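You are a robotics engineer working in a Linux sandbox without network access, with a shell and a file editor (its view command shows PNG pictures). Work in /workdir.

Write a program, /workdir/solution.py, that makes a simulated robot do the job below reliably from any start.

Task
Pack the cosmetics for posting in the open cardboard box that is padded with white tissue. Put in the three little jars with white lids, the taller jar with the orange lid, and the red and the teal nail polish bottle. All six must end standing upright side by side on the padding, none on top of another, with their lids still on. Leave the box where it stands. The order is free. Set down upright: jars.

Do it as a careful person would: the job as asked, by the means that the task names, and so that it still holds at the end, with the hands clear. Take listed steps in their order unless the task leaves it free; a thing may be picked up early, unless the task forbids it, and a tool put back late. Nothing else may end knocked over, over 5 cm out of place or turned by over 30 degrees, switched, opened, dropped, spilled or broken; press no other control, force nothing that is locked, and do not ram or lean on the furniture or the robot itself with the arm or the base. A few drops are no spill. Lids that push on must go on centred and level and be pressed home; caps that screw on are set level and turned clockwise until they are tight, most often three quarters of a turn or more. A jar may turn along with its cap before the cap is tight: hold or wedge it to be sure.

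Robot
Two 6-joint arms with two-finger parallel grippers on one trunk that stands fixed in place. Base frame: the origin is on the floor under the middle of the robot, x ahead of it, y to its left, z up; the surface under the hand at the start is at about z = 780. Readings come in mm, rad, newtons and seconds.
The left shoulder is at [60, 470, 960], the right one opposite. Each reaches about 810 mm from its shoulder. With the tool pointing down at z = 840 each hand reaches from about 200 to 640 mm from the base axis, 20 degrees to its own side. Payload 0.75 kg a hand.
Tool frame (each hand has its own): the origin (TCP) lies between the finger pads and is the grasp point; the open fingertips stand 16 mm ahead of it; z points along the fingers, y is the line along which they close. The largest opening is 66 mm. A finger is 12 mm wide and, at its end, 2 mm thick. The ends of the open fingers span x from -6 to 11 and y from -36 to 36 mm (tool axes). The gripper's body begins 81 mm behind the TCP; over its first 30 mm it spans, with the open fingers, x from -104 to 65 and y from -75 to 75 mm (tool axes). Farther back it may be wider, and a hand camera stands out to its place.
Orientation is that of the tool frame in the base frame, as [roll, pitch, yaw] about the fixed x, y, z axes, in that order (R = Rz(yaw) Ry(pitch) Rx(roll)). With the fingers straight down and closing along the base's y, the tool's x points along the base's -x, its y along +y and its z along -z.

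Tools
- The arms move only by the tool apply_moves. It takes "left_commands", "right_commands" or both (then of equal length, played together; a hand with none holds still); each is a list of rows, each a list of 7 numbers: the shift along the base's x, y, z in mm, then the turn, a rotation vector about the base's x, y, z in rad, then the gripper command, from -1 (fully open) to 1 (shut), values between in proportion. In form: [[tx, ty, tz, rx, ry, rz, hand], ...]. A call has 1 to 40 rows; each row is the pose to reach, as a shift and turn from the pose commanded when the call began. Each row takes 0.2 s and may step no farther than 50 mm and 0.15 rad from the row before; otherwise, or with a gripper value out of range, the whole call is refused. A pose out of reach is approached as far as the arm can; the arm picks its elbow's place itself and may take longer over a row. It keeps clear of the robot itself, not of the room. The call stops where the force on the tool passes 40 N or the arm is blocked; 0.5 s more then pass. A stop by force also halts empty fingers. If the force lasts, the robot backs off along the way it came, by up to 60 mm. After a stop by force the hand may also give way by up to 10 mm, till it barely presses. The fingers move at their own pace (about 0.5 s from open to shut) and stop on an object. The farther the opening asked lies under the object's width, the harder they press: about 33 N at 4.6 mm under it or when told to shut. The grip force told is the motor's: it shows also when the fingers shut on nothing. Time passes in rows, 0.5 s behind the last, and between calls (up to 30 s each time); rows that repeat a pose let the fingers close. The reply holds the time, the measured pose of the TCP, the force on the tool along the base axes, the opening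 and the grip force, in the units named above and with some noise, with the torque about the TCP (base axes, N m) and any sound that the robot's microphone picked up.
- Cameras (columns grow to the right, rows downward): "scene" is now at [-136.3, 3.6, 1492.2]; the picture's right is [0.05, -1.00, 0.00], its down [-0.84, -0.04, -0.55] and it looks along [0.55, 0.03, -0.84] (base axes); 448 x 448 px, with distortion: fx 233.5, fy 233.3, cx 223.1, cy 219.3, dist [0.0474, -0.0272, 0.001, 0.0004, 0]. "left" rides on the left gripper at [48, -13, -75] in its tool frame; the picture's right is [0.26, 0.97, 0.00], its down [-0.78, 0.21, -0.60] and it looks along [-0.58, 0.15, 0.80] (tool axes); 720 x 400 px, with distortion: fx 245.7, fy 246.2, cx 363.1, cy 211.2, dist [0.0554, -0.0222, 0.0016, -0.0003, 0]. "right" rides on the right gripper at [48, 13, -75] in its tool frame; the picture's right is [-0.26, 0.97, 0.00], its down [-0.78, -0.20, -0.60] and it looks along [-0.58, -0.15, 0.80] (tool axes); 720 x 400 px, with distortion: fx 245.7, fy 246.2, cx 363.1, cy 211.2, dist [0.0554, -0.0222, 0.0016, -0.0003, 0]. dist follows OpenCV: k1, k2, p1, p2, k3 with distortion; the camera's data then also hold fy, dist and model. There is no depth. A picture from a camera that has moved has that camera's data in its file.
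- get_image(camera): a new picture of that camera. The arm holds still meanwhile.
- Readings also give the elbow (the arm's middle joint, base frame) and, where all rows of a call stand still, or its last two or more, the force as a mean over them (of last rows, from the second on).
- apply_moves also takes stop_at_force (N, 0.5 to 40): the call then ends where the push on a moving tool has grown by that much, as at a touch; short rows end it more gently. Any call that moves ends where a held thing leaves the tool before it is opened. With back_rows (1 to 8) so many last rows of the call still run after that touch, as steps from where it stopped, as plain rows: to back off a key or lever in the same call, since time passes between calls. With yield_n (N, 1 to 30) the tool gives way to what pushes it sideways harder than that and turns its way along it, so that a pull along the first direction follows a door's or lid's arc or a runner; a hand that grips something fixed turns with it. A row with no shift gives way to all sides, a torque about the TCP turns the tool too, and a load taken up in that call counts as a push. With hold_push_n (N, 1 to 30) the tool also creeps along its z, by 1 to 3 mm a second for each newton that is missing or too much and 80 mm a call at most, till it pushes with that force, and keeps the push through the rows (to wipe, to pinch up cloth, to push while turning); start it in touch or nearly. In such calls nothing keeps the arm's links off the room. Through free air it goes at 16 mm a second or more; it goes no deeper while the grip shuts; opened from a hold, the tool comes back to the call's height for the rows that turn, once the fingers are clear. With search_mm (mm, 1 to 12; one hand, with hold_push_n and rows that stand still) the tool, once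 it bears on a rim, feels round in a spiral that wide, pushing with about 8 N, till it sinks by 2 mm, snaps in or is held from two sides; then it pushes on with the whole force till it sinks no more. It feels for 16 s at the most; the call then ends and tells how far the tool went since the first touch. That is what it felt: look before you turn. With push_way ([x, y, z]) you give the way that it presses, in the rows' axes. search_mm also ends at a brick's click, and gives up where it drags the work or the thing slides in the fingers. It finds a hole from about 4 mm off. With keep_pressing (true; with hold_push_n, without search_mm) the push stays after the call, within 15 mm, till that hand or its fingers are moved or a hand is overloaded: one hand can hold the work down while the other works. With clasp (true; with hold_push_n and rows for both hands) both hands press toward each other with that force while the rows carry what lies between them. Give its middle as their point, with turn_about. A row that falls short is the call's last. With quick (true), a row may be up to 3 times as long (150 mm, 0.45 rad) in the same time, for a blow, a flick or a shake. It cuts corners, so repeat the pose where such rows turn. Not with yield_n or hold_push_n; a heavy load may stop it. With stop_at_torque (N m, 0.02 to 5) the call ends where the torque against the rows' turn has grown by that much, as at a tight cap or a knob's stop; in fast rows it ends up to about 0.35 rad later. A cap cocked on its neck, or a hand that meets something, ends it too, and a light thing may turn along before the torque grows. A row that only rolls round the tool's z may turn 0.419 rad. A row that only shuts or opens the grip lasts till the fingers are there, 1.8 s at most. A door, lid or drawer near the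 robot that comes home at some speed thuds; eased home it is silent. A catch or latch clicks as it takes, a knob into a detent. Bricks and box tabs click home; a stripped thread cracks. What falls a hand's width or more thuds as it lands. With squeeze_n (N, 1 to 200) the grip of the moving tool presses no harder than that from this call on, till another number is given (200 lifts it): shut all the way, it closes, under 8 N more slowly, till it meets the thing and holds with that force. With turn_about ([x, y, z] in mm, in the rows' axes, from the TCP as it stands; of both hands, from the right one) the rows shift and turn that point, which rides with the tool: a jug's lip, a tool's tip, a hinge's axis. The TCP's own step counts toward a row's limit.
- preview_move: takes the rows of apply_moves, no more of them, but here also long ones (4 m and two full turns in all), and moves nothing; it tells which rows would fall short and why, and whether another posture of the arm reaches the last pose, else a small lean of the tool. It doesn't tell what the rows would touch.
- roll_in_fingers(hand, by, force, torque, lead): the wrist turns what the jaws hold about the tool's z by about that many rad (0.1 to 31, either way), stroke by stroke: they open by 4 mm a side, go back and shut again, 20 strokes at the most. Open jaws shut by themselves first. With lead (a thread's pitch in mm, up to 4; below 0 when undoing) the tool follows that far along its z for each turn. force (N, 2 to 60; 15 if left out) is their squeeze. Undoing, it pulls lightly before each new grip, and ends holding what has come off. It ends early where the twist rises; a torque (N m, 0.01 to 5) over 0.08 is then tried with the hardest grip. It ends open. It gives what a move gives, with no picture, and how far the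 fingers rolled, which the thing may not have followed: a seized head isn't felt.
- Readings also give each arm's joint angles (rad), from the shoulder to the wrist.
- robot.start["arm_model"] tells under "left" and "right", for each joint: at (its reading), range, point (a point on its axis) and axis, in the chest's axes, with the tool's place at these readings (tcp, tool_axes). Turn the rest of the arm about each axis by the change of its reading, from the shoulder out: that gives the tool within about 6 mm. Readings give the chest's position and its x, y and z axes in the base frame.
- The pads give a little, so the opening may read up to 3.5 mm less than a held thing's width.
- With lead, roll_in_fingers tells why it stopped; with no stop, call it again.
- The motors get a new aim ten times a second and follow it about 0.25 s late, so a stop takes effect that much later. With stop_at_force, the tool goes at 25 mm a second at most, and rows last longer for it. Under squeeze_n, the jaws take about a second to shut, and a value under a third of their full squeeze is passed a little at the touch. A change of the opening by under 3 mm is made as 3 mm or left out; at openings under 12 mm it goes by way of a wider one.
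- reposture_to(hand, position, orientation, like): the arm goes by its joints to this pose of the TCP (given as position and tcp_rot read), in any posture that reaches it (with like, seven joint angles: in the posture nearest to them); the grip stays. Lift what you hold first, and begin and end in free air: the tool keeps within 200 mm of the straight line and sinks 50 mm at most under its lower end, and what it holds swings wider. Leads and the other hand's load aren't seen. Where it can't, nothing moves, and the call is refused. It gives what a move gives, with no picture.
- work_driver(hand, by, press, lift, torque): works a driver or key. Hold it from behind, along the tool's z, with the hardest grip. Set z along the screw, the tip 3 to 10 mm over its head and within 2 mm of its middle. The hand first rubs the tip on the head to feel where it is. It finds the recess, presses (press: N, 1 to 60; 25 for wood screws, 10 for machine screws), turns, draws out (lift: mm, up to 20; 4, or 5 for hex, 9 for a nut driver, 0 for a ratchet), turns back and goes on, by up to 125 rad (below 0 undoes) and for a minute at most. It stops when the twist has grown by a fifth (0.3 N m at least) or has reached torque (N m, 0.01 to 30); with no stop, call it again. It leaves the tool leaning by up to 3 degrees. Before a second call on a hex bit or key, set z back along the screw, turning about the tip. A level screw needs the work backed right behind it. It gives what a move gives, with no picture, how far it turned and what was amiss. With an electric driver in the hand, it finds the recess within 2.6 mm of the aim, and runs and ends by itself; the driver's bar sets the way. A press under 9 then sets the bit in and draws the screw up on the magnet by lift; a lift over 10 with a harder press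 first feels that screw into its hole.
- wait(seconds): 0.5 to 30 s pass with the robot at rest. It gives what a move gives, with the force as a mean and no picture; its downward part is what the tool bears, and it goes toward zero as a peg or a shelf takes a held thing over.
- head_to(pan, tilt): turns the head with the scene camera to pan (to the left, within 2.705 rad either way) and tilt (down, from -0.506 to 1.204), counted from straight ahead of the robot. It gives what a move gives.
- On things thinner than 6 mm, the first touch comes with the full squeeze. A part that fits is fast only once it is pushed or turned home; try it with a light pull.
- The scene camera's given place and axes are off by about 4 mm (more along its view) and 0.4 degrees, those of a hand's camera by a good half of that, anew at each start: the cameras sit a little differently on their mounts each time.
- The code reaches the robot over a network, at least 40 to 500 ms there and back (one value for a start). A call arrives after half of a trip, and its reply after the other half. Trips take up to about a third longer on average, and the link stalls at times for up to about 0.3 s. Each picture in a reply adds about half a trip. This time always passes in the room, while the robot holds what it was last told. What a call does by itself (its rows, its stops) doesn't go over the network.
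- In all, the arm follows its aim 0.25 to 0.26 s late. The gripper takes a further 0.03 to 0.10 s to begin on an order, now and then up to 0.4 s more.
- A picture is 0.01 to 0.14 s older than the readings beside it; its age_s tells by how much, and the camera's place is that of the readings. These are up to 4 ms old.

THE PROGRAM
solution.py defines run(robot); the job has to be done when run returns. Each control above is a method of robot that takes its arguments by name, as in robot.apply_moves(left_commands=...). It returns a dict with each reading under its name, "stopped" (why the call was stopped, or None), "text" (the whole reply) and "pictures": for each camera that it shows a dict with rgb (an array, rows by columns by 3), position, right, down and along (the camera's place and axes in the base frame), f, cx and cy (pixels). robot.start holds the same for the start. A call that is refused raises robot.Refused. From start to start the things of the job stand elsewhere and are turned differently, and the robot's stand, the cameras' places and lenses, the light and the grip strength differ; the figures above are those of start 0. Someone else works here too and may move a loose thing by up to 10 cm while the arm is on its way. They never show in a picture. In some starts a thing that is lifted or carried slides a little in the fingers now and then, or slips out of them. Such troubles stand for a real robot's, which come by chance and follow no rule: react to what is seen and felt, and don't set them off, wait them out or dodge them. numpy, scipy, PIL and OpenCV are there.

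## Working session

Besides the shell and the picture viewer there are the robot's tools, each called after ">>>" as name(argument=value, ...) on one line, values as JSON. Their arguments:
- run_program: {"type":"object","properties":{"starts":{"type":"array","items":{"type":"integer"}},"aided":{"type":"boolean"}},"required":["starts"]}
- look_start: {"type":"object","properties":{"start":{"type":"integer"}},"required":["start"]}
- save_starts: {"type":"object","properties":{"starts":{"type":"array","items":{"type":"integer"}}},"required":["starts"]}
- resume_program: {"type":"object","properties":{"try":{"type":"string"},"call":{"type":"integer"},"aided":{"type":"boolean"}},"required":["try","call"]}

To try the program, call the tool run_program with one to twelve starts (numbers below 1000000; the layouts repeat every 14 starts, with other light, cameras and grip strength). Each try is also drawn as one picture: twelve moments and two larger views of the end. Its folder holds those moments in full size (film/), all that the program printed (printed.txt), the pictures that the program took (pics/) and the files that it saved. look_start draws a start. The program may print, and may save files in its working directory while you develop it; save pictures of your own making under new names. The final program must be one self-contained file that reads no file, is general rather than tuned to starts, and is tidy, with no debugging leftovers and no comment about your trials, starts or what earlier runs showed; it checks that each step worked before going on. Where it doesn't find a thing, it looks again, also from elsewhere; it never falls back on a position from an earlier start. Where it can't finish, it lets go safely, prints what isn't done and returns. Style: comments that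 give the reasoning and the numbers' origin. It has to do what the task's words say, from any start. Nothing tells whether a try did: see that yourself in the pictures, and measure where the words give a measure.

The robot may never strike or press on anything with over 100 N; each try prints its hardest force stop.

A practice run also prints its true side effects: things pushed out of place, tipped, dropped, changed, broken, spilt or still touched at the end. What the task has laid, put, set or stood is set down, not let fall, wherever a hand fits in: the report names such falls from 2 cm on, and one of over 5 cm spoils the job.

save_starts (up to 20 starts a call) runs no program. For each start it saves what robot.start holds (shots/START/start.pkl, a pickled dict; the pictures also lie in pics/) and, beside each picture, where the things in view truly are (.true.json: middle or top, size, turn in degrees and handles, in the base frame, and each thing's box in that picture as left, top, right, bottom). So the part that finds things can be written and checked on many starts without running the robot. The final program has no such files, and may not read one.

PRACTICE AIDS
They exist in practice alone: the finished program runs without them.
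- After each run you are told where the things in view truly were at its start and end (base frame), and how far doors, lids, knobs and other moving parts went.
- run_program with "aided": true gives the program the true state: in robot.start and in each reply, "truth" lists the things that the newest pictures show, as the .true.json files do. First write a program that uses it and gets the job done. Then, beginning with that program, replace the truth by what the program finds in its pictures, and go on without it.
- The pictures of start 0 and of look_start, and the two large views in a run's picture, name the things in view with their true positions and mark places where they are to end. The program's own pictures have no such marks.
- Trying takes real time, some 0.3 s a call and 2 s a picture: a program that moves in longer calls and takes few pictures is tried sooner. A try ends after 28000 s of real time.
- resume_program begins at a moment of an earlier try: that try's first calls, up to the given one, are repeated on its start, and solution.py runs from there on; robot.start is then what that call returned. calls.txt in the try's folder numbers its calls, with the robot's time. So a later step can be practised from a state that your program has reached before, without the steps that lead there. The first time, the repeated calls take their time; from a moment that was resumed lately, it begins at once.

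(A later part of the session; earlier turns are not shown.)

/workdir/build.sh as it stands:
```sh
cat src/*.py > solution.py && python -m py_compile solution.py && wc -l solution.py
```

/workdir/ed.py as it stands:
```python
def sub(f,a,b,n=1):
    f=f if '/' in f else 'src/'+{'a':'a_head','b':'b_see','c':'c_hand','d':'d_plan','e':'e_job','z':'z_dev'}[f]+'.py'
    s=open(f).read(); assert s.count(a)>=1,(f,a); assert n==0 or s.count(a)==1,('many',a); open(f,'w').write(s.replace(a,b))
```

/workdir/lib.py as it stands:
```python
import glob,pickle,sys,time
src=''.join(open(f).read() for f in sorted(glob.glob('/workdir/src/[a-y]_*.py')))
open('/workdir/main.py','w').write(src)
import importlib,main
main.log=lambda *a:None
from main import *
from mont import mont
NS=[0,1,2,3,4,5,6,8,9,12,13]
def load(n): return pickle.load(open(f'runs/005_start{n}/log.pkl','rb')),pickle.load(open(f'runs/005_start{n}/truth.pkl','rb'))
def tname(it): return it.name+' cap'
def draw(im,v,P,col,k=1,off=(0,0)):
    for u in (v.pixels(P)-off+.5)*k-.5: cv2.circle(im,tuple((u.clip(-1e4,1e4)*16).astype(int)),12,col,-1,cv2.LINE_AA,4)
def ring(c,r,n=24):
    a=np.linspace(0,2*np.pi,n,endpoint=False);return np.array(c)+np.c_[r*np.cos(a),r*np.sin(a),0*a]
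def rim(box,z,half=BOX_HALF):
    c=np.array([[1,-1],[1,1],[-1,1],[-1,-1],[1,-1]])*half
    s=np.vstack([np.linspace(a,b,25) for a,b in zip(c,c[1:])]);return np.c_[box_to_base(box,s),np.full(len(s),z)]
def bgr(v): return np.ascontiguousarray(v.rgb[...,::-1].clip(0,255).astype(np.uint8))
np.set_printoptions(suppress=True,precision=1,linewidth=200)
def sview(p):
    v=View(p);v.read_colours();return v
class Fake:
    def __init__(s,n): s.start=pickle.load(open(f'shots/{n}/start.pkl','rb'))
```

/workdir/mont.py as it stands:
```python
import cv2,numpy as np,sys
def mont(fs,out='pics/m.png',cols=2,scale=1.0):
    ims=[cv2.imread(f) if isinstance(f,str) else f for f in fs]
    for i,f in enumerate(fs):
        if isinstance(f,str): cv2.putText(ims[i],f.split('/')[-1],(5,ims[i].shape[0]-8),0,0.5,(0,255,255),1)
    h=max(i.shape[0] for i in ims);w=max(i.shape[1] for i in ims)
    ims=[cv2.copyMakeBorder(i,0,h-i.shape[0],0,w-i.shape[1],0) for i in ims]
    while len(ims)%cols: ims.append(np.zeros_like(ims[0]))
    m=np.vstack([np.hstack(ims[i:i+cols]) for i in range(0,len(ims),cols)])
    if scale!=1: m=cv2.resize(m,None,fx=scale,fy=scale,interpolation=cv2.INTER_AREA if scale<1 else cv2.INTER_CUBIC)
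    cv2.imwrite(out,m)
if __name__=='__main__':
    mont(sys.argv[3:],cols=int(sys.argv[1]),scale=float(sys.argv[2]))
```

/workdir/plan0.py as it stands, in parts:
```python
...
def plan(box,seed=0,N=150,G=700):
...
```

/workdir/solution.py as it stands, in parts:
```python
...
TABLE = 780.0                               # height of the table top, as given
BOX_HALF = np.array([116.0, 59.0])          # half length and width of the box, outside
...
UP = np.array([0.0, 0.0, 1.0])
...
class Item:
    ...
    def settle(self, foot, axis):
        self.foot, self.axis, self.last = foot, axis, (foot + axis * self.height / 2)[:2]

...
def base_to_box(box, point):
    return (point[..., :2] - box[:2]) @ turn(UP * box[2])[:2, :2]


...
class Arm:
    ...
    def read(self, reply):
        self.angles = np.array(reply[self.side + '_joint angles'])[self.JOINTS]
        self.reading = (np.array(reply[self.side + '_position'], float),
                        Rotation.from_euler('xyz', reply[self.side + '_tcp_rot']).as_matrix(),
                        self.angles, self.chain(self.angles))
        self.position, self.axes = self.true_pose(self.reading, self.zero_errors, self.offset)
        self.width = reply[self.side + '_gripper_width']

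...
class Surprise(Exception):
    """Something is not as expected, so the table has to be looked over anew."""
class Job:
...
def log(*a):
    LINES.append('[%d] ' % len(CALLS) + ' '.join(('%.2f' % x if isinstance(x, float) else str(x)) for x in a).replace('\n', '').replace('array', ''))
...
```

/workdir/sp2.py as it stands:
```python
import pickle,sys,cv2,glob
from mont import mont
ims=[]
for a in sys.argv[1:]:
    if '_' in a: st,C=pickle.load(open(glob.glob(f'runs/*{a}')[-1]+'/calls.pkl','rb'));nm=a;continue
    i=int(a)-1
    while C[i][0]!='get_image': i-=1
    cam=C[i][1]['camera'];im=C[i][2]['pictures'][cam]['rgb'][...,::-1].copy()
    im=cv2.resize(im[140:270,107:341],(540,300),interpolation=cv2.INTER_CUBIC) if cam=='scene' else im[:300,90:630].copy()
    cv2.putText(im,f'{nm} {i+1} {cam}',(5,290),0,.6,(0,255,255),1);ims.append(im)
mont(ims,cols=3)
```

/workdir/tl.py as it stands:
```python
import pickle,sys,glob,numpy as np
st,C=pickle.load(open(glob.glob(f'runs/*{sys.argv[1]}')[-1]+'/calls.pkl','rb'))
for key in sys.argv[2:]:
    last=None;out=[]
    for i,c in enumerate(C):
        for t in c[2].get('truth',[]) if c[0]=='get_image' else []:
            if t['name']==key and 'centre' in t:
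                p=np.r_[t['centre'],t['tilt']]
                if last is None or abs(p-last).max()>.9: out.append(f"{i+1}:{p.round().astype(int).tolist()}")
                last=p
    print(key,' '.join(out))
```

```bash
cd /workdir && python3 - <<'E'
from ed import sub
sub('a',"""        self.setbacks = 0
""","""        self.bumps = []                      # spots where its way down was blocked
        self.setbacks = 0
""")
sub('d',"""        for other, x, y in standing:
""","""        gaps += [np.hypot(u - x, v - y) - 10 for x, y in item.bumps]
        for other, x, y in standing:
""")
sub('e',"""                raise Surprise('the %s met something on its way down' % item.name)
""","""                item.bumps.append(self.plan[item][:2])
                raise Surprise('the %s met something on its way down' % item.name)
""")
E
cat > exp/zz_scen.py <<'E'


# Development only: emulate a moved item or box by shifting what the program believes.
_pick = Job.pick
_R = {}
def pick(self, item, lean):
    if not _R:
        _R['rng'] = np.random.default_rng(int(abs(self.robot.start['left_position'][0]) * 1000)); r = _R['rng']
        _R['item'] = set(r.choice(6, 2, replace=False)); _R['box'] = {int(r.integers(1, 6))}; _R['n'] = -1
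    r = _R['rng']; _R['n'] += 1; k = self.items.index(item)
    def step(lo, hi):
        a = r.uniform(0, 6.28); return r.uniform(lo, hi) * np.array([np.cos(a), np.sin(a)])
    if k in _R['item']:
        _R['item'].discard(k)
        for _ in range(200):
            d = step(20, 100); p = item.foot[:2] + d
            if (abs(base_to_box(self.table.box, p)) > BOX_HALF + 50).any() and 250 < p[0] < 430 and all(o is item or o.foot is None or np.linalg.norm(o.foot[:2] - p) > 60 for o in self.items):
                log('EMULATE moved', item.name, d); item.settle(np.r_[p, TABLE], UP); break
    _pick(self, item, lean)
    if k in _R['box']:
        _R['box'].discard(k); d = np.r_[step(15, 70), r.uniform(-.1, .1)]; log('EMULATE box moved', d)
        self.table.box = self.table.box + d
        for a in self.arms:
            if a.box is not None: a.box = a.box + d
Job.pick = pick
E
sh build.sh; cat exp/zz_scen.py >> solution.py; python3 -c "import ast;ast.parse(open('solution.py').read())"
```

```text
1392 solution.py
```

>>> run_program(starts=[14,15,17,18,19,21], aided=true)

```text
start 14: the program ran to its end; ended at 661 s after 329 calls; force stops 0; side effects: teal polish tipped; picture: runs/016_start14/film.png
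truly, at the start (base frame, mm): eye cream jar middle [400.0, 240.0, 798.0], turned -90.0 degrees; tissue box top [396.0, 67.0, 783.0], turned -106.0 degrees; brow wax jar middle [310.0, 240.0, 793.0], turned -90.0 degrees; lip balm jar middle [350.0, 310.0, 791.0], turned -90.0 degrees; red nail polish bottle middle [400.0, -120.0, 809.0], turned -90.0 degrees; teal nail polish bottle middle [310.0, -120.0, 809.0], turned -90.0 degrees; night cream jar middle [350.0, -200.0, 822.0], turned -90.0 degrees; teal nail polish cap middle [310.0, -120.0, 836.0], turned -90.0 degrees; night cream cap middle [350.0, -200.0, 862.0], turned -90.0 degrees; red nail polish cap middle [400.0, -120.0, 836.0], turned -90.0 degrees; tissue box middle [396.0, 67.0, 816.0], turned -106.0 degrees; brow wax cap middle [310.0, 240.0, 803.0], turned -90.0 degrees; eye cream cap middle [400.0, 240.0, 813.0], turned -90.0 degrees; gel pot middle [560.0, -115.0, 793.0], turned -90.0 degrees; nail tip stand middle [560.0, -35.0, 797.0], turned -90.0 degrees; lip balm cap middle [350.0, 310.0, 799.0], turned -90.0 degrees
truly, at the end (base frame, mm): tissue box top [396.0, 67.0, 783.0], turned -106.0 degrees; red nail polish bottle middle [414.0, 61.0, 812.0], turned -165.0 degrees; teal nail polish bottle middle [276.0, -75.0, 796.0], turned -177.0 degrees; night cream jar middle [385.0, -6.0, 825.0], turned -68.0 degrees; hair roller middle [545.0, 395.0, 805.0], turned -90.0 degrees; hair roller middle [537.0, 295.0, 805.0], turned -90.0 degrees; eye cream cap middle [435.0, 105.0, 816.0], turned -13.0 degrees; brush soap middle [538.0, -300.0, 790.0], turned -90.0 degrees; hair roller middle [600.0, 345.0, 805.0], turned -90.0 degrees; red nail polish cap middle [414.0, 61.0, 839.0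], turned -165.0 degrees; straightener jaw middle [616.0, 485.0, 828.0], turned to 10.0 degrees (shut 10.0, open 0.0); hair roller middle [588.0, 235.0, 805.0], turned -90.0 degrees; tissue box middle [396.0, 67.0, 816.0], turned -106.0 degrees; brow wax cap middle [369.0, 43.0, 806.0], turned -96.0 degrees; rinsing bowl middle [635.0, -415.0, 825.0], turned -90.0 degrees; night cream cap middle [385.0, -6.0, 865.0], turned -68.0 degrees
truly, parts that move: straightener jaw turns from 10 (shut) to 0 (open) degrees: 10 at the start, 10 to 10 on the way, 10 at the end; towel drawer slides from 0 (shut) to 328 (open) mm: 0 at the start, 0 to 0 on the way, 0 at the end; nail kit drawer slides from 0 (shut) to 328 (open) mm: 0 at the start, 0 to 0 on the way, 0 at the end; nail lamp key slides from 0 (shut) to 2 (open) mm: -0 at the start, -0 to -0 on the way, -0 at the end; roller heater key slides from 0 (shut) to 2 (open) mm: -0 at the start, -0 to -0 on the way, -0 at the end
Looking again: the lip balm is not where it stood
Looking again: the brow wax is not where it stood
Looking again: the teal nail polish met something on its way down
Looking again: the teal nail polish came loose or was caught as it was lifted
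Looking again: the teal nail polish is not to be found
Looking again: the teal nail polish is not to be found
Not done: the teal nail polish is not in the box.

start 15: the program ran to its end; ended at 381 s after 245 calls; force stops 0; side effects: none; picture: runs/016_start15/film.png
truly, at the start (base frame, mm): eye cream jar middle [350.0, 190.0, 798.0], turned -90.0 degrees; tissue box top [315.0, -2.0, 783.0], turned -169.0 degrees; brow wax jar middle [260.0, 190.0, 793.0], turned -90.0 degrees; lip balm jar middle [300.0, 260.0, 791.0], turned -90.0 degrees; red nail polish bottle middle [350.0, -170.0, 809.0], turned -90.0 degrees; teal nail polish bottle middle [260.0, -170.0, 809.0], turned -90.0 degrees; night cream jar middle [300.0, -250.0, 822.0], turned -90.0 degrees; red nail polish cap middle [350.0, -170.0, 836.0], turned -90.0 degrees; teal nail polish cap middle [260.0, -170.0, 836.0], turned -90.0 degrees; night cream cap middle [300.0, -250.0, 862.0], turned -90.0 degrees; eye cream cap middle [350.0, 190.0, 813.0], turned -90.0 degrees; brow wax cap middle [260.0, 190.0, 803.0], turned -90.0 degrees; tissue box middle [315.0, -2.0, 816.0], turned -169.0 degrees; lip balm cap middle [300.0, 260.0, 799.0], turned -90.0 degrees; hair roller middle [487.0, 245.0, 805.0], turned -90.0 degrees; nail tip stand middle [510.0, -85.0, 797.0], turned -90.0 degrees
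truly, at the end (base frame, mm): tissue box top [315.0, -2.0, 783.0], turned -169.0 degrees; red nail polish bottle middle [290.0, -31.0, 812.0], turned -35.0 degrees; teal nail polish bottle middle [388.0, -10.0, 812.0], turned -79.0 degrees; night cream jar middle [243.0, -11.0, 825.0], turned -124.0 degrees; hair roller middle [495.0, 345.0, 805.0], turned -90.0 degrees; brush soap middle [488.0, -350.0, 790.0], turned -90.0 degrees; hair roller middle [487.0, 245.0, 805.0], turned -90.0 degrees; straightener jaw middle [566.0, 435.0, 828.0], turned to 10.0 degrees (shut 10.0, open 0.0); hair roller middle [550.0, 295.0, 805.0], turned -90.0 degrees; rinsing bowl middle [585.0, -465.0, 825.0], turned -90.0 degrees; hair roller middle [538.0, 185.0, 805.0], turned -90.0 degrees; gel pot middle [510.0, -165.0, 793.0], turned -90.0 degrees; heat mat middle [590.0, 435.0, 781.0], turned -90.0 degrees; hair straightener middle [593.0, 435.0, 799.0], turned -90.0 degrees; red nail polish cap middle [290.0, -31.0, 839.0], turned -35.0 degrees; nail buffing block middle [630.0, 355.0, 791.0], turned -6.0 degrees
truly, parts that move: straightener jaw turns from 10 (shut) to 0 (open) degrees: 10 at the start, 10 to 10 on the way, 10 at the end; roller heater key slides from 0 (shut) to 2 (open) mm: -0 at the start, -0 to -0 on the way, -0 at the end; nail kit drawer slides from 0 (shut) to 328 (open) mm: 0 at the start, 0 to 0 on the way, 0 at the end; nail lamp key slides from 0 (shut) to 2 (open) mm: -0 at the start, -0 to -0 on the way, -0 at the end; claw clip jaw turns from 0 (shut) to 38 (open) degrees: -0 at the start, -0 to -0 on the way, -0 at the end
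Looking again: the brow wax is not where it stood
Looking again: the teal nail polish is not where it stood

start 17: the program ran to its end; ended at 695 s after 420 calls; force stops 0; side effects: none; picture: runs/016_start17/film.png
truly, at the start (base frame, mm): eye cream jar middle [350.0, 190.0, 798.0], turned -90.0 degrees; tissue box top [307.0, 22.0, 783.0], turned 80.0 degrees; brow wax jar middle [260.0, 190.0, 793.0], turned -90.0 degrees; lip balm jar middle [300.0, 260.0, 791.0], turned -90.0 degrees; red nail polish bottle middle [350.0, -170.0, 809.0], turned -90.0 degrees; teal nail polish bottle middle [260.0, -170.0, 809.0], turned -90.0 degrees; night cream jar middle [300.0, -250.0, 822.0], turned -90.0 degrees; red nail polish cap middle [350.0, -170.0, 836.0], turned -90.0 degrees; teal nail polish cap middle [260.0, -170.0, 836.0], turned -90.0 degrees; night cream cap middle [300.0, -250.0, 862.0], turned -90.0 degrees; eye cream cap middle [350.0, 190.0, 813.0], turned -90.0 degrees; brow wax cap middle [260.0, 190.0, 803.0], turned -90.0 degrees; lip balm cap middle [300.0, 260.0, 799.0], turned -90.0 degrees; tissue box middle [307.0, 22.0, 816.0], turned 80.0 degrees; hair roller middle [487.0, 245.0, 805.0], turned -90.0 degrees; nail tip stand middle [510.0, -85.0, 797.0], turned -90.0 degrees
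truly, at the end (base frame, mm): tissue box top [307.0, 22.0, 783.0], turned 80.0 degrees; red nail polish bottle middle [334.0, 94.0, 812.0], turned 18.0 degrees; teal nail polish bottle middle [282.0, -54.0, 812.0], turned -92.0 degrees; night cream jar middle [329.0, 30.0, 825.0], turned -128.0 degrees; hair roller middle [495.0, 345.0, 805.0], turned -90.0 degrees; brush soap middle [488.0, -350.0, 790.0], turned -90.0 degrees; hair roller middle [487.0, 245.0, 805.0], turned -90.0 degrees; straightener jaw middle [566.0, 435.0, 828.0], turned to 10.0 degrees (shut 10.0, open 0.0); red nail polish cap middle [334.0, 94.0, 839.0], turned 18.0 degrees; hair roller middle [550.0, 295.0, 805.0], turned -90.0 degrees; rinsing bowl middle [585.0, -465.0, 825.0], turned -90.0 degrees; teal nail polish cap middle [282.0, -54.0, 839.0], turned -92.0 degrees; gel pot middle [510.0, -165.0, 793.0], turned -90.0 degrees; hair roller middle [538.0, 185.0, 805.0], turned -90.0 degrees; heat mat middle [590.0, 435.0, 781.0], turned -90.0 degrees; night cream cap middle [329.0, 30.0, 865.0], turned -128.0 degrees
truly, parts that move: straightener jaw turns from 10 (shut) to 0 (open) degrees: 10 at the start, 10 to 10 on the way, 10 at the end; roller heater key slides from 0 (shut) to 2 (open) mm: -0 at the start, -0 to -0 on the way, -0 at the end; nail lamp key slides from 0 (shut) to 2 (open) mm: -0 at the start, -0 to -0 on the way, -0 at the end; claw clip jaw turns from 0 (shut) to 38 (open) degrees: -0 at the start, -0 to -0 on the way, -0 at the end; nail kit drawer slides from 0 (shut) to 328 (open) mm: 0 at the start, 0 to 0 on the way, 0 at the end
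Looking again: the eye cream is not where it stood
Looking again: the box is not where it stood
Looking again: the red nail polish is not where it stood
Looking again: the red nail polish came loose or was caught as it was lifted
Looking again: the red nail polish met something on its way down

start 18: the program ran to its end; ended at 442 s after 288 calls; force stops 0; side effects: none; picture: runs/016_start18/film.png
truly, at the start (base frame, mm): eye cream jar middle [350.0, 240.0, 798.0], turned -90.0 degrees; tissue box top [275.0, 82.0, 783.0], turned -91.0 degrees; red nail polish bottle middle [350.0, -120.0, 809.0], turned -90.0 degrees; teal nail polish bottle middle [260.0, -120.0, 809.0], turned -90.0 degrees; night cream jar middle [300.0, -200.0, 822.0], turned -90.0 degrees; red nail polish cap middle [350.0, -120.0, 836.0], turned -90.0 degrees; night cream cap middle [300.0, -200.0, 862.0], turned -90.0 degrees; teal nail polish cap middle [260.0, -120.0, 836.0], turned -90.0 degrees; eye cream cap middle [350.0, 240.0, 813.0], turned -90.0 degrees; gel pot middle [510.0, -115.0, 793.0], turned -90.0 degrees; tissue box middle [275.0, 82.0, 816.0], turned -91.0 degrees; nail tip stand middle [510.0, -35.0, 797.0], turned -90.0 degrees; brow wax cap middle [260.0, 240.0, 803.0], turned -90.0 degrees; lip balm cap middle [300.0, 310.0, 799.0], turned -90.0 degrees; nail tip stand middle [510.0, 45.0, 797.0], turned -90.0 degrees; hair roller middle [487.0, 295.0, 805.0], turned -90.0 degrees
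truly, at the end (base frame, mm): tissue box top [277.0, 82.0, 783.0], turned -92.0 degrees; red nail polish bottle middle [260.0, 1.0, 812.0], turned -51.0 degrees; teal nail polish bottle middle [302.0, 23.0, 812.0], turned -177.0 degrees; night cream jar middle [264.0, 57.0, 825.0], turned -135.0 degrees; hair roller middle [495.0, 395.0, 805.0], turned -90.0 degrees; hair roller middle [487.0, 295.0, 805.0], turned -90.0 degrees; eye cream cap middle [282.0, 152.0, 816.0], turned -78.0 degrees; brush soap middle [488.0, -300.0, 790.0], turned -90.0 degrees; hair roller middle [550.0, 345.0, 805.0], turned -90.0 degrees; lip balm cap middle [256.0, 111.0, 802.0], turned -67.0 degrees; straightener jaw middle [566.0, 485.0, 828.0], turned to 10.0 degrees (shut 10.0, open 0.0); night cream cap middle [264.0, 57.0, 865.0], turned -135.0 degrees; hair roller middle [538.0, 235.0, 805.0], turned -90.0 degrees; brow wax cap middle [305.0, 90.0, 806.0], turned -3.0 degrees; rinsing bowl middle [585.0, -415.0, 825.0], turned -90.0 degrees; tissue box middle [277.0, 82.0, 816.0], turned -92.0 degrees
truly, parts that move: straightener jaw turns from 10 (shut) to 0 (open) degrees: 10 at the start, 10 to 10 on the way, 10 at the end; towel drawer slides from 0 (shut) to 328 (open) mm: 0 at the start, 0 to 0 on the way, 0 at the end; roller heater key slides from 0 (shut) to 2 (open) mm: -0 at the start, -0 to -0 on the way, -0 at the end; nail lamp key slides from 0 (shut) to 2 (open) mm: -0 at the start, -0 to -0 on the way, -0 at the end; nail kit drawer slides from 0 (shut) to 328 (open) mm: 0 at the start, 0 to 0 on the way, 0 at the end
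Looking again: the eye cream is not where it stood
Looking again: the box is not where it stood
Looking again: the night cream is not where it stood

start 19: the program ran to its end; ended at 500 s after 297 calls; force stops 0; side effects: none; picture: runs/016_start19/film.png
truly, at the start (base frame, mm): eye cream jar middle [350.0, 190.0, 798.0], turned -90.0 degrees; tissue box top [298.0, 19.0, 783.0], turned -117.0 degrees; brow wax jar middle [260.0, 190.0, 793.0], turned -90.0 degrees; lip balm jar middle [300.0, 260.0, 791.0], turned -90.0 degrees; red nail polish bottle middle [350.0, -170.0, 809.0], turned -90.0 degrees; teal nail polish bottle middle [260.0, -170.0, 809.0], turned -90.0 degrees; night cream jar middle [300.0, -250.0, 822.0], turned -90.0 degrees; red nail polish cap middle [350.0, -170.0, 836.0], turned -90.0 degrees; teal nail polish cap middle [260.0, -170.0, 836.0], turned -90.0 degrees; night cream cap middle [300.0, -250.0, 862.0], turned -90.0 degrees; tissue box middle [298.0, 19.0, 816.0], turned -117.0 degrees; nail tip stand middle [510.0, -85.0, 797.0], turned -90.0 degrees; gel pot middle [510.0, -165.0, 793.0], turned -90.0 degrees; nail tip stand middle [510.0, -5.0, 797.0], turned -90.0 degrees; brow wax cap middle [260.0, 190.0, 803.0], turned -90.0 degrees; eye cream cap middle [350.0, 190.0, 813.0], turned -90.0 degrees
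truly, at the end (base frame, mm): tissue box top [298.0, 19.0, 783.0], turned -117.0 degrees; red nail polish bottle middle [276.0, -62.0, 812.0], turned -77.0 degrees; night cream jar middle [348.0, 84.0, 825.0], turned -27.0 degrees; hair roller middle [495.0, 345.0, 805.0], turned -90.0 degrees; hair roller middle [487.0, 245.0, 805.0], turned -90.0 degrees; brush soap middle [488.0, -350.0, 790.0], turned -90.0 degrees; night cream cap middle [348.0, 84.0, 865.0], turned -27.0 degrees; straightener jaw middle [566.0, 435.0, 828.0], turned to 10.0 degrees (shut 10.0, open 0.0); hair roller middle [550.0, 295.0, 805.0], turned -90.0 degrees; rinsing bowl middle [585.0, -465.0, 825.0], turned -90.0 degrees; hair roller middle [538.0, 185.0, 805.0], turned -90.0 degrees; red nail polish cap middle [276.0, -62.0, 839.0], turned -77.0 degrees; heat mat middle [590.0, 435.0, 781.0], turned -90.0 degrees; hair straightener middle [593.0, 435.0, 799.0], turned -90.0 degrees; eye cream cap middle [281.0, 29.0, 816.0], turned -6.0 degrees; gel pot middle [510.0, -165.0, 793.0], turned -90.0 degrees
truly, parts that move: straightener jaw turns from 10 (shut) to 0 (open) degrees: 10 at the start, 10 to 10 on the way, 10 at the end; nail kit drawer slides from 0 (shut) to 328 (open) mm: 0 at the start, 0 to 0 on the way, 0 at the end; roller heater key slides from 0 (shut) to 2 (open) mm: -0 at the start, -0 to -0 on the way, -0 at the end
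Looking again: the lip balm is not where it stood
Looking again: the brow wax is not where it stood
Looking again: the night cream met something on its way down

start 21: the program ran to its end; ended at 436 s after 283 calls; force stops 0; side effects: none; picture: runs/016_start21/film.png
truly, at the start (base frame, mm): eye cream jar middle [350.0, 190.0, 798.0], turned -90.0 degrees; tissue box top [367.0, 30.0, 783.0], turned -86.0 degrees; brow wax jar middle [260.0, 190.0, 793.0], turned -90.0 degrees; lip balm jar middle [300.0, 260.0, 791.0], turned -90.0 degrees; red nail polish bottle middle [350.0, -170.0, 809.0], turned -90.0 degrees; teal nail polish bottle middle [260.0, -170.0, 809.0], turned -90.0 degrees; night cream jar middle [300.0, -250.0, 822.0], turned -90.0 degrees; eye cream cap middle [350.0, 190.0, 813.0], turned -90.0 degrees; brow wax cap middle [260.0, 190.0, 803.0], turned -90.0 degrees; lip balm cap middle [300.0, 260.0, 799.0], turned -90.0 degrees; hair roller middle [487.0, 245.0, 805.0], turned -90.0 degrees; teal nail polish cap middle [260.0, -170.0, 836.0], turned -90.0 degrees; red nail polish cap middle [350.0, -170.0, 836.0], turned -90.0 degrees; tissue box middle [367.0, 30.0, 816.0], turned -86.0 degrees; hair roller middle [538.0, 185.0, 805.0], turned -90.0 degrees; night cream cap middle [300.0, -250.0, 862.0], turned -90.0 degrees
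truly, at the end (base frame, mm): tissue box top [368.0, 30.0, 783.0], turned -86.0 degrees; red nail polish bottle middle [356.0, 12.0, 812.0], turned -46.0 degrees; teal nail polish bottle middle [399.0, -2.0, 812.0], turned -100.0 degrees; night cream jar middle [368.0, -43.0, 825.0], turned -73.0 degrees; hair roller middle [495.0, 345.0, 805.0], turned -90.0 degrees; brush soap middle [488.0, -350.0, 790.0], turned -90.0 degrees; hair roller middle [487.0, 245.0, 805.0], turned -90.0 degrees; straightener jaw middle [566.0, 435.0, 828.0], turned to 10.0 degrees (shut 10.0, open 0.0); hair roller middle [550.0, 295.0, 805.0], turned -90.0 degrees; eye cream cap middle [366.0, 101.0, 816.0], turned -91.0 degrees; rinsing bowl middle [585.0, -465.0, 825.0], turned -90.0 degrees; hair roller middle [538.0, 185.0, 805.0], turned -90.0 degrees; night cream cap middle [368.0, -43.0, 865.0], turned -73.0 degrees; heat mat middle [590.0, 435.0, 781.0], turned -90.0 degrees; lip balm cap middle [342.0, 56.0, 802.0], turned -60.0 degrees; gel pot middle [510.0, -165.0, 793.0], turned -90.0 degrees
truly, parts that move: straightener jaw turns from 10 (shut) to 0 (open) degrees: 10 at the start, 10 to 10 on the way, 10 at the end; nail kit drawer slides from 0 (shut) to 328 (open) mm: 0 at the start, 0 to 0 on the way, 0 at the end; nail lamp key slides from 0 (shut) to 2 (open) mm: -0 at the start, -0 to -0 on the way, -0 at the end; claw clip jaw turns from 0 (shut) to 38 (open) degrees: -0 at the start, -0 to -0 on the way, -0 at the end
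Looking again: the eye cream is not where it stood
Looking again: the teal nail polish is not where it stood
Looking again: the box is not where it stood
```

```bash
cd /workdir && python3 acc.py 016; grep -A3 "EMULATE box" runs/016_*/log.txt | grep "EMUL\|   box " | cut -c6-130; awk '/EMULATE box/{f=1} f' runs/016_start14/log.txt | grep -v "  up \|opened\|before\|  sight" | head -40 | cut -c1-250; python3 tl.py 016_start14 'teal nail polish bottle' 'teal nail polish cap'| cut -c1-900
```

```text
016_start14 lip[-3 -3] bro[-3 -4] eye[-4 -4] red[0 -1] nig[3 -2] 
016_start15 lip[-0 -1] bro[0 17]s0.88 eye[5 3]s0.74 red[-1 0] tea[-3 1] nig[3 -0] 
016_start17 lip[-1 -1] bro[-2 -1] eye[-1 -0] tea[2 -5] nig[-2 -3] nig[-2 -3] red[-2 -2] 
016_start18 lip[-1 -3] MOVED3 bro[-5 -5] eye[-6 -3] red[2 -2] tea[1 -2] nig[1 -6] | BOX2
016_start19 lip[0 -3] bro[1 -5] eye[2 -1] red[2 -3] tea[-11 -2]s0.68 nig[2 -4] 
016_start21 lip[-4 -2] bro[-5 -1] eye[-6 -3] red[1 -5] tea[2 -2] nig[1 -3] 
36 rms [3.4 4.1] max [11.1 16.9]
016_start14/log.txt:[195] EMULATE box moved [-25.4  35.1   0.1]
016_start14/log.txt-[199]    box [13.4 -1.7  0.3 -5.1 -0.3  0.5] 0.70
016_start15/log.txt:[67] EMULATE box moved [-3.6 15.4 -0.1]
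016_start15/log.txt-[71]    box [-3.7 -0.6  1.6  2.7  0.  -1. ] 0.88
016_start17/log.txt:[99] EMULATE box moved [ 5.2 48.5 -0. ]
016_start17/log.txt-[103]    box [-3.   0.2 -1.5  0.5  0.3 -0.4] 0.06
016_start18/log.txt:[178] EMULATE box moved [-11.4 -63.4   0. ]
016_start18/log.txt-[182]    box [ 7.7  5.8  3.5 -2.1 -0.3  0.9] 0.53
016_start19/log.txt:[188] EMULATE box moved [-12.5 -20.1  -0.1]
016_start19/log.txt-[193]    box [8.4 7.9 1.3 4.5 0.3 0.3] 0.68
016_start21/log.txt:[192] EMULATE box moved [ 57.9 -31.6  -0.1]
016_start21/log.txt-[196]    box [-2.5 -2.7  0.3  0.1  0.7 -0.3] 0.15
[195] EMULATE box moved [-25.4  35.1   0.1]
[197]    in hand [0.5 0.8 1.7] 0.97 width 16.80 [0.94, 0.97, 0.2, 0.31]
[199]    in hand [-0.5 -1.3  3.3] 0.73 width 16.80 [0.73, 0.21, 0.17, 0.17]
[199]    box [13.4 -1.7  0.3 -5.1 -0.3  0.5] 0.70
[203]    touch True [ 1.4  0.5 70.9]
[204]    in hand [ 1.2 -1.1 -1.1] 0.64 width 16.80 [0.64, 0.64, 0.17, 0.17]
[204] SURPRISE the teal nail polish met something on its way down
[215]    touch True [1.5 1.2 0.6]
[223] survey [390.4  73.1   1.3] [('lip balm', None), ('brow wax', None), ('eye cream', None), ('red nail polish', None), ('teal nail polish', ([ 307.1, -104.7,  780. ])), ('night cream', ([ 342.5, -186.3,  780. ]))]
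[225]    box [ 2.1  7.1 -2.5 -0.1 -1.1  0.1] 0.95
[227]    box [ 0.5 -2.2 -0.8  0.6 -0.7  0.4] 1.00
[227] calib box right [2.4 6. ]
[227]    plan risk 0.83
[227] teal nail polish [-44.7 -24.5 -64.4  16.8]
[230]    top [-0.9 -0.6  2.1]
[236]    pos err [-0.3  0.2 -0.2]
[238]    width 16.80
[239] STOPPED stopped in row 10 (right hand): the held thing left the tool; the commanded pose is now the measured one
[239] SURPRISE the teal nail polish came loose or was caught as it was lifted
[243] survey [390.4  73.1   1.3] [('lip balm', None), ('brow wax', None), ('eye cream', None), ('red nail polish', None), ('teal nail polish', None), ('night cream', ([ 342.5, -186.4,  780. ]))]
[245]    lying fits [(([269. , -89.2, 795.5]), ([0., 1., 0.]), 0.6286500096321106)]
[245] find teal nail polish [ 307.2 -102.4] (([269. , -89.2, 795.5]), ([0., 1., 0.]))
[247]    lying fits [(([284.4, -66. , 795.5]), ([-1., -0.,  0.]), -0.05528932809829712)]
[247] find teal nail polish [269.3 -53.2] None
[249]    lying fits [(([280.6, -76.3, 795.5]), ([-1.,  0.,  0.]), 0.031925082206726074), (([280.5, -78.1, 795.5]), ([-1. ,  0.3,  0. ]), 0.01642388105392456)]
[249] find teal nail polish [269.3 -53.2] None
[251]    lying fits [(([282.1, -61.5, 795.5]), ([-1., -0.,  0.]), -0.0018849372863769531)]
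[251] find teal nail polish [267. -72.] None
[254]    box [ 4.7 -0.9 -3.7  1.1 -0.4 -0.1] 0.99
[256]    box [ 0.2 -0.6 -4.7 -0.3  0.3 -0.5] 0.95
[256] calib box left [ 4.8 -1.2]
[258]    lying fits []
[258] find teal nail polish [390.4  73.1] None
[260]    lying fits []
[260] find teal nail polish [325. 130.] None
[262]    lying fits []
[262] find teal nail polish [325. 330.] None
[265]    lying fits []
[265] find teal nail polish [ 325. -330.] None
[267]    lying fits [(([274. , -70.2, 795.5]), ([-0.9, -0.3,  0. ]), 0.0872797966003418)]
teal nail polish bottle 4:[310, -120, 809, 0] 197:[313, -115, 907, 0] 199:[330, 29, 897, 4] 204:[340, 32, 881, 2] 223:[312, -117, 809, 0] 243:[276, -75, 796, 89]
teal nail polish cap 4:[310, -120, 836, 0] 197:[313, -115, 934, 0] 199:[329, 31, 924, 4] 204:[340, 33, 908, 2] 223:[312, -117, 836, 0] 245:[274, -48, 796, 89]
```

```bash
cd /workdir && python3 sp2.py 016_start14 243 245 247 249 251 267; python3 - <<'E'
import pickle
st,C=pickle.load(open('/workdir/runs/016_start14/calls.pkl','rb'))
for i in (243,245,247,249,251,267,300): print(i,[(t['name'][-6:],t['centre'],t['yaw'],t['tilt']) for t in C[i-1][2].get('truth',[]) if 'teal' in t['name']])
E
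```

```text
243 [('bottle', [276.0, -75.0, 796.0], -177.0, 89)]
245 [('bottle', [276.0, -75.0, 796.0], -177.0, 89), ('sh cap', [274.0, -48.0, 796.0], -177.0, 89)]
247 [('bottle', [276.0, -75.0, 796.0], -177.0, 89), ('sh cap', [274.0, -48.0, 796.0], -177.0, 89)]
249 [('bottle', [276.0, -75.0, 796.0], -177.0, 89), ('sh cap', [274.0, -48.0, 796.0], -177.0, 89)]
251 [('bottle', [276.0, -75.0, 796.0], -177.0, 89), ('sh cap', [274.0, -48.0, 796.0], -177.0, 89)]
267 [('bottle', [276.0, -75.0, 796.0], -177.0, 89), ('sh cap', [274.0, -48.0, 796.0], -177.0, 89)]
300 [('bottle', [276.0, -75.0, 796.0], -177.0, 89), ('sh cap', [274.0, -48.0, 796.0], -177.0, 89)]
```

View /workdir/pics/m.png

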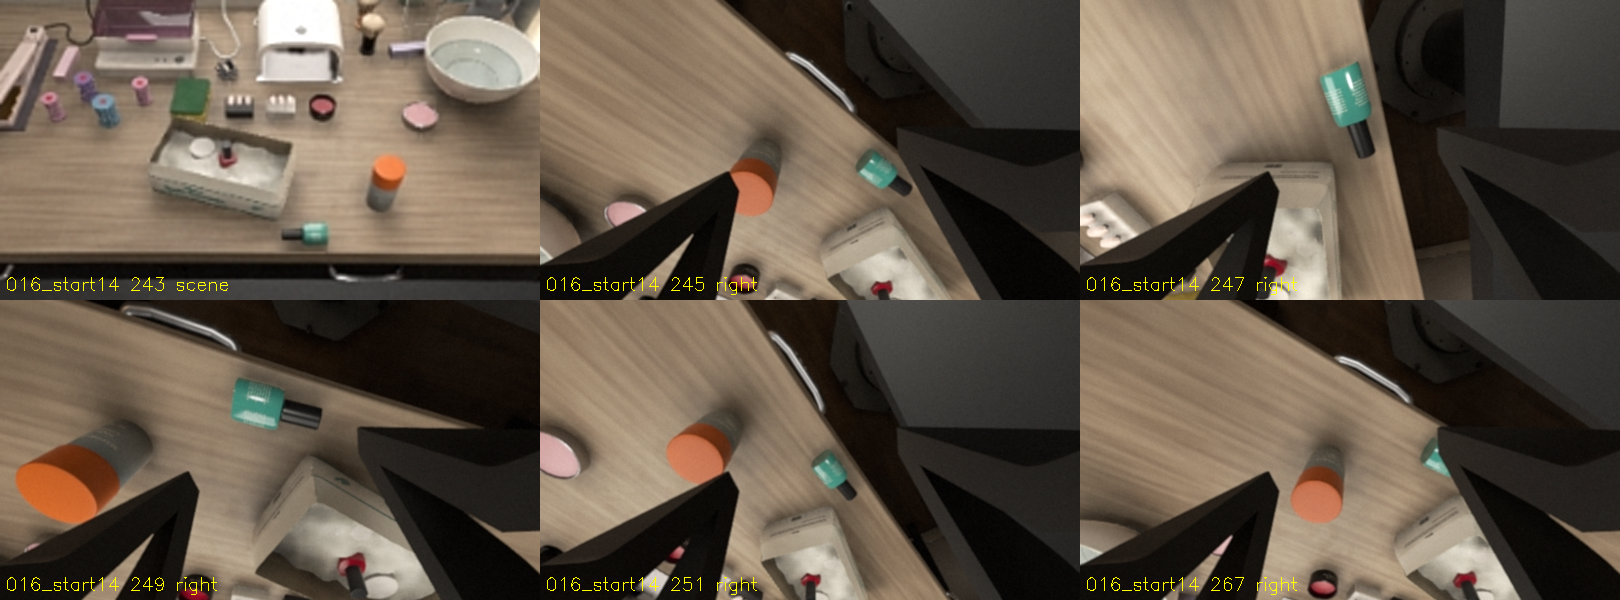

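```bash
cd /workdir && awk '/came loose/{f=1} f' runs/016_start17/log.txt | grep -v "  up \|before\|  sight" | cut -c1-210 | grep -n "red\|turning\|SURP\|touch\|pos err\|width\|in hand" | head -50; python3 tl.py 016_start17 'red nail polish bottle' | cut -c1-900; ls t*.py; head -30 t11.py | cut -c1-200
```

```text
1:[197] SURPRISE the red nail polish came loose or was caught as it was lifted
3:[201] survey [306.4  21.6   1.4] [('lip balm', None), ('brow wax', None), ('eye cream', None), ('red nail polish', None), ('teal nail polish', ([ 260.1, -174.5,  780. ])), ('night cream', ([ 299.3, -253.3,  780
4:[203] find red nail polish [ 351.2 -173.5] (([ 408.1, -188.7,  780. ]), ([0., 0., 1.]))
6:[205] find red nail polish [ 408.1 -188.7] (([ 381. , -170. ,  795.5]), ([ 1. , -0.3,  0. ]))
8:[207] find red nail polish [ 415.5 -180.4] (([ 379. , -173.6,  795.5]), ([ 1. , -0.3,  0. ]))
12:[216]    pos err [ 0.1  0.8 -0.1]
13:[217]    width 16.90
14:[219]    in hand [ 2.4 -1.1 -2.4] 0.94 width 16.90 [0.94, 0.94, 0.94, 0.12]
15:[221]    in hand [ 2.4 -1.3 -1.7] 0.91 width 16.90 [0.91, 0.91, 0.91, 0.12]
17:[233]    touch True [0.3 0.4 1. ]
25:[250]    pos err [0.1 0.6 0.5]
26:[251]    width 45.40
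27:[253]    in hand [ 1.7 -2.2  0.4] 0.83 width 45.40 [0.83, 0.83, 0.0, 0.0]
28:[255]    in hand [ 0.7 -3.7  0.5] 0.76 width 45.40 [0.76, 0.76, 0.0, 0.0]
30:[265]    touch True [0.9 0.1 2.1]
37:[274] find red nail polish [ 414.6 -181.7] (([ 381.9, -169.7,  795.5]), ([ 1. , -0.3,  0. ]))
39:[276] find red nail polish [ 416.2 -180.8] (([ 381.2, -169.2,  795.5]), ([ 1. , -0.3,  0. ]))
40:[276]    turning risk 1.11 0.02
41:[276] turning red nail polish False 31.00 [ 406.3 -177.4  799.6] [-17.8  -2.8] [ 351.9 -247.8  795.5] [141.3  -2.8]
42:[284]    pos err [ 0.5 -0.8  0.9]
43:[285]    width 30.20
44:[296]    touch True [0.6 0.2 0.1]
47:[303] find red nail polish [ 324.3 -225.2] (([ 360.4, -249. ,  795.5]), ([-0.8,  0.6,  0. ]))
49:[305] find red nail polish [ 331.  -228.2] (([ 360.3, -248. ,  795.5]), ([-0.8,  0.6,  0. ]))
50:[305]    turning risk 0.21 -0.00
51:[305] turning red nail polish True 18.00 [ 313.2 -215.3  797.9] [144.8 -34.4] [ 330.  -232.6  780. ] [117.2  55.6]
52:[314]    pos err [ 0.6  0.4 -0.1]
53:[316]    width 15.50
54:[327]    touch True [-0.1  2.4 -1.1]
56:[335] find red nail polish [ 330.  -230.2] (([ 336.1, -232.6,  780. ]), ([0., 0., 1.]))
57:[337] find red nail polish [ 336.1 -232.6] (([ 335.9, -230.8,  780. ]), ([0., 0., 1.]))
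59:[337] red nail polish [ 65.4 -20.3  -8.8  24.7]
61:[346]    pos err [-0.  -0.1  0.6]
62:[347]    width 15.70
63:[349]    in hand [ 3.  -0.6 -0.5] 1.00 width 15.70 [1.0, 1.0, 0.33, 0.21]
64:[351]    in hand [ 2.1 -3.2  0.2] 0.87 width 15.60 [0.87, 0.87, 0.26, 0.17]
66:[365]    touch True [ 1.7  2.2 15. ]
67:[366]    in hand [-0.7  0.8  4.1] 0.31 width 15.60 [0.31, 0.18, 0.18, 0.0]
68:[366] SURPRISE the red nail polish met something on its way down
69:[377]    touch True [1.2 1.5 0.7]
71:[385] survey [306.4  21.6   1.4] [('lip balm', None), ('brow wax', None), ('eye cream', None), ('red nail polish', ([ 337.7, -233. ,  780. ])), ('teal nail polish', None), ('night cream', None)]
73:[385] red nail polish [ 78.  -11.7   6.6  28.8]
75:[394]    pos err [-0.3  0.  -0.2]
76:[395]    width 13.90
77:[397]    in hand [ 3.4 -2.4  0.4] 1.00 width 13.70 [1.0, 1.0, 0.42, 0.12]
78:[399]    in hand [ 3.  -4.5  0.8] 0.94 width 13.70 [0.94, 0.94, 0.32, 0.24]
80:[412]    touch True [0.6 0.6 6.3]
84:[419]    packed red nail polish [ 78.9 -12.3] [ 75.5 -15.8]
red nail polish bottle 4:[350, -170, 809, 0] 201:[408, -176, 796, 89] 303:[335, -228, 796, 89] 335:[334, -228, 809, 0] 349:[340, -227, 931, 1] 351:[339, 79, 915, 4] 366:[342, 84, 822, 1] 385:[338, -229, 809, 0] 397:[345, -230, 930, 1] 399:[336, 90, 916, 3] 419:[334, 94, 812, 0]
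t1.py
t10.py
t11.py
t12.py
t13.py
t14.py
t15.py
t16.py
t17.py
t2.py
t3.py
t4.py
t5.py
t6.py
t7.py
t8.py
t9.py
tl.py
from lib import *
import glob
# lying fit on the recorded pictures after slips (uncalibrated camera pose, so compare loosely)
items={i.name:i for i in cosmetics()};ims=[]
for run,i,name in [('009_start4',179,'teal nail polish'),('009_start1',124,'red nail polish'),('009_start4',128,'red nail polish'),('009_start8',163,'teal nail polish'),('009_start2',163,'night cream'
    st,C=pickle.load(open(f'runs/{run}/calls.pkl','rb'));o=C[i-1][2];v=sview(o['pictures']['right']);it=items[name];im=bgr(v)
    T=[(t['centre'],t['tilt']) for t in o['truth'] if t['name'].startswith(name)];print(run,name,T)
    for xy,sc in search_colour(v,it,v.eye[:2],220)[:3]:
        t=time.time();f,a,q=fit_lying(v,it,xy,TABLE);print('   seed',xy,round(sc,2),'centre',f+a*29,'dir',np.degrees(bearing(a)).round(),'q %.2f'%q,'t %.2f'%(time.time()-t))
        draw(im,v,f+np.outer(np.linspace(0,it.height,12),a),(0,255,255))
    ims.append(im[:300,90:630])
mont(ims,cols=3)
```

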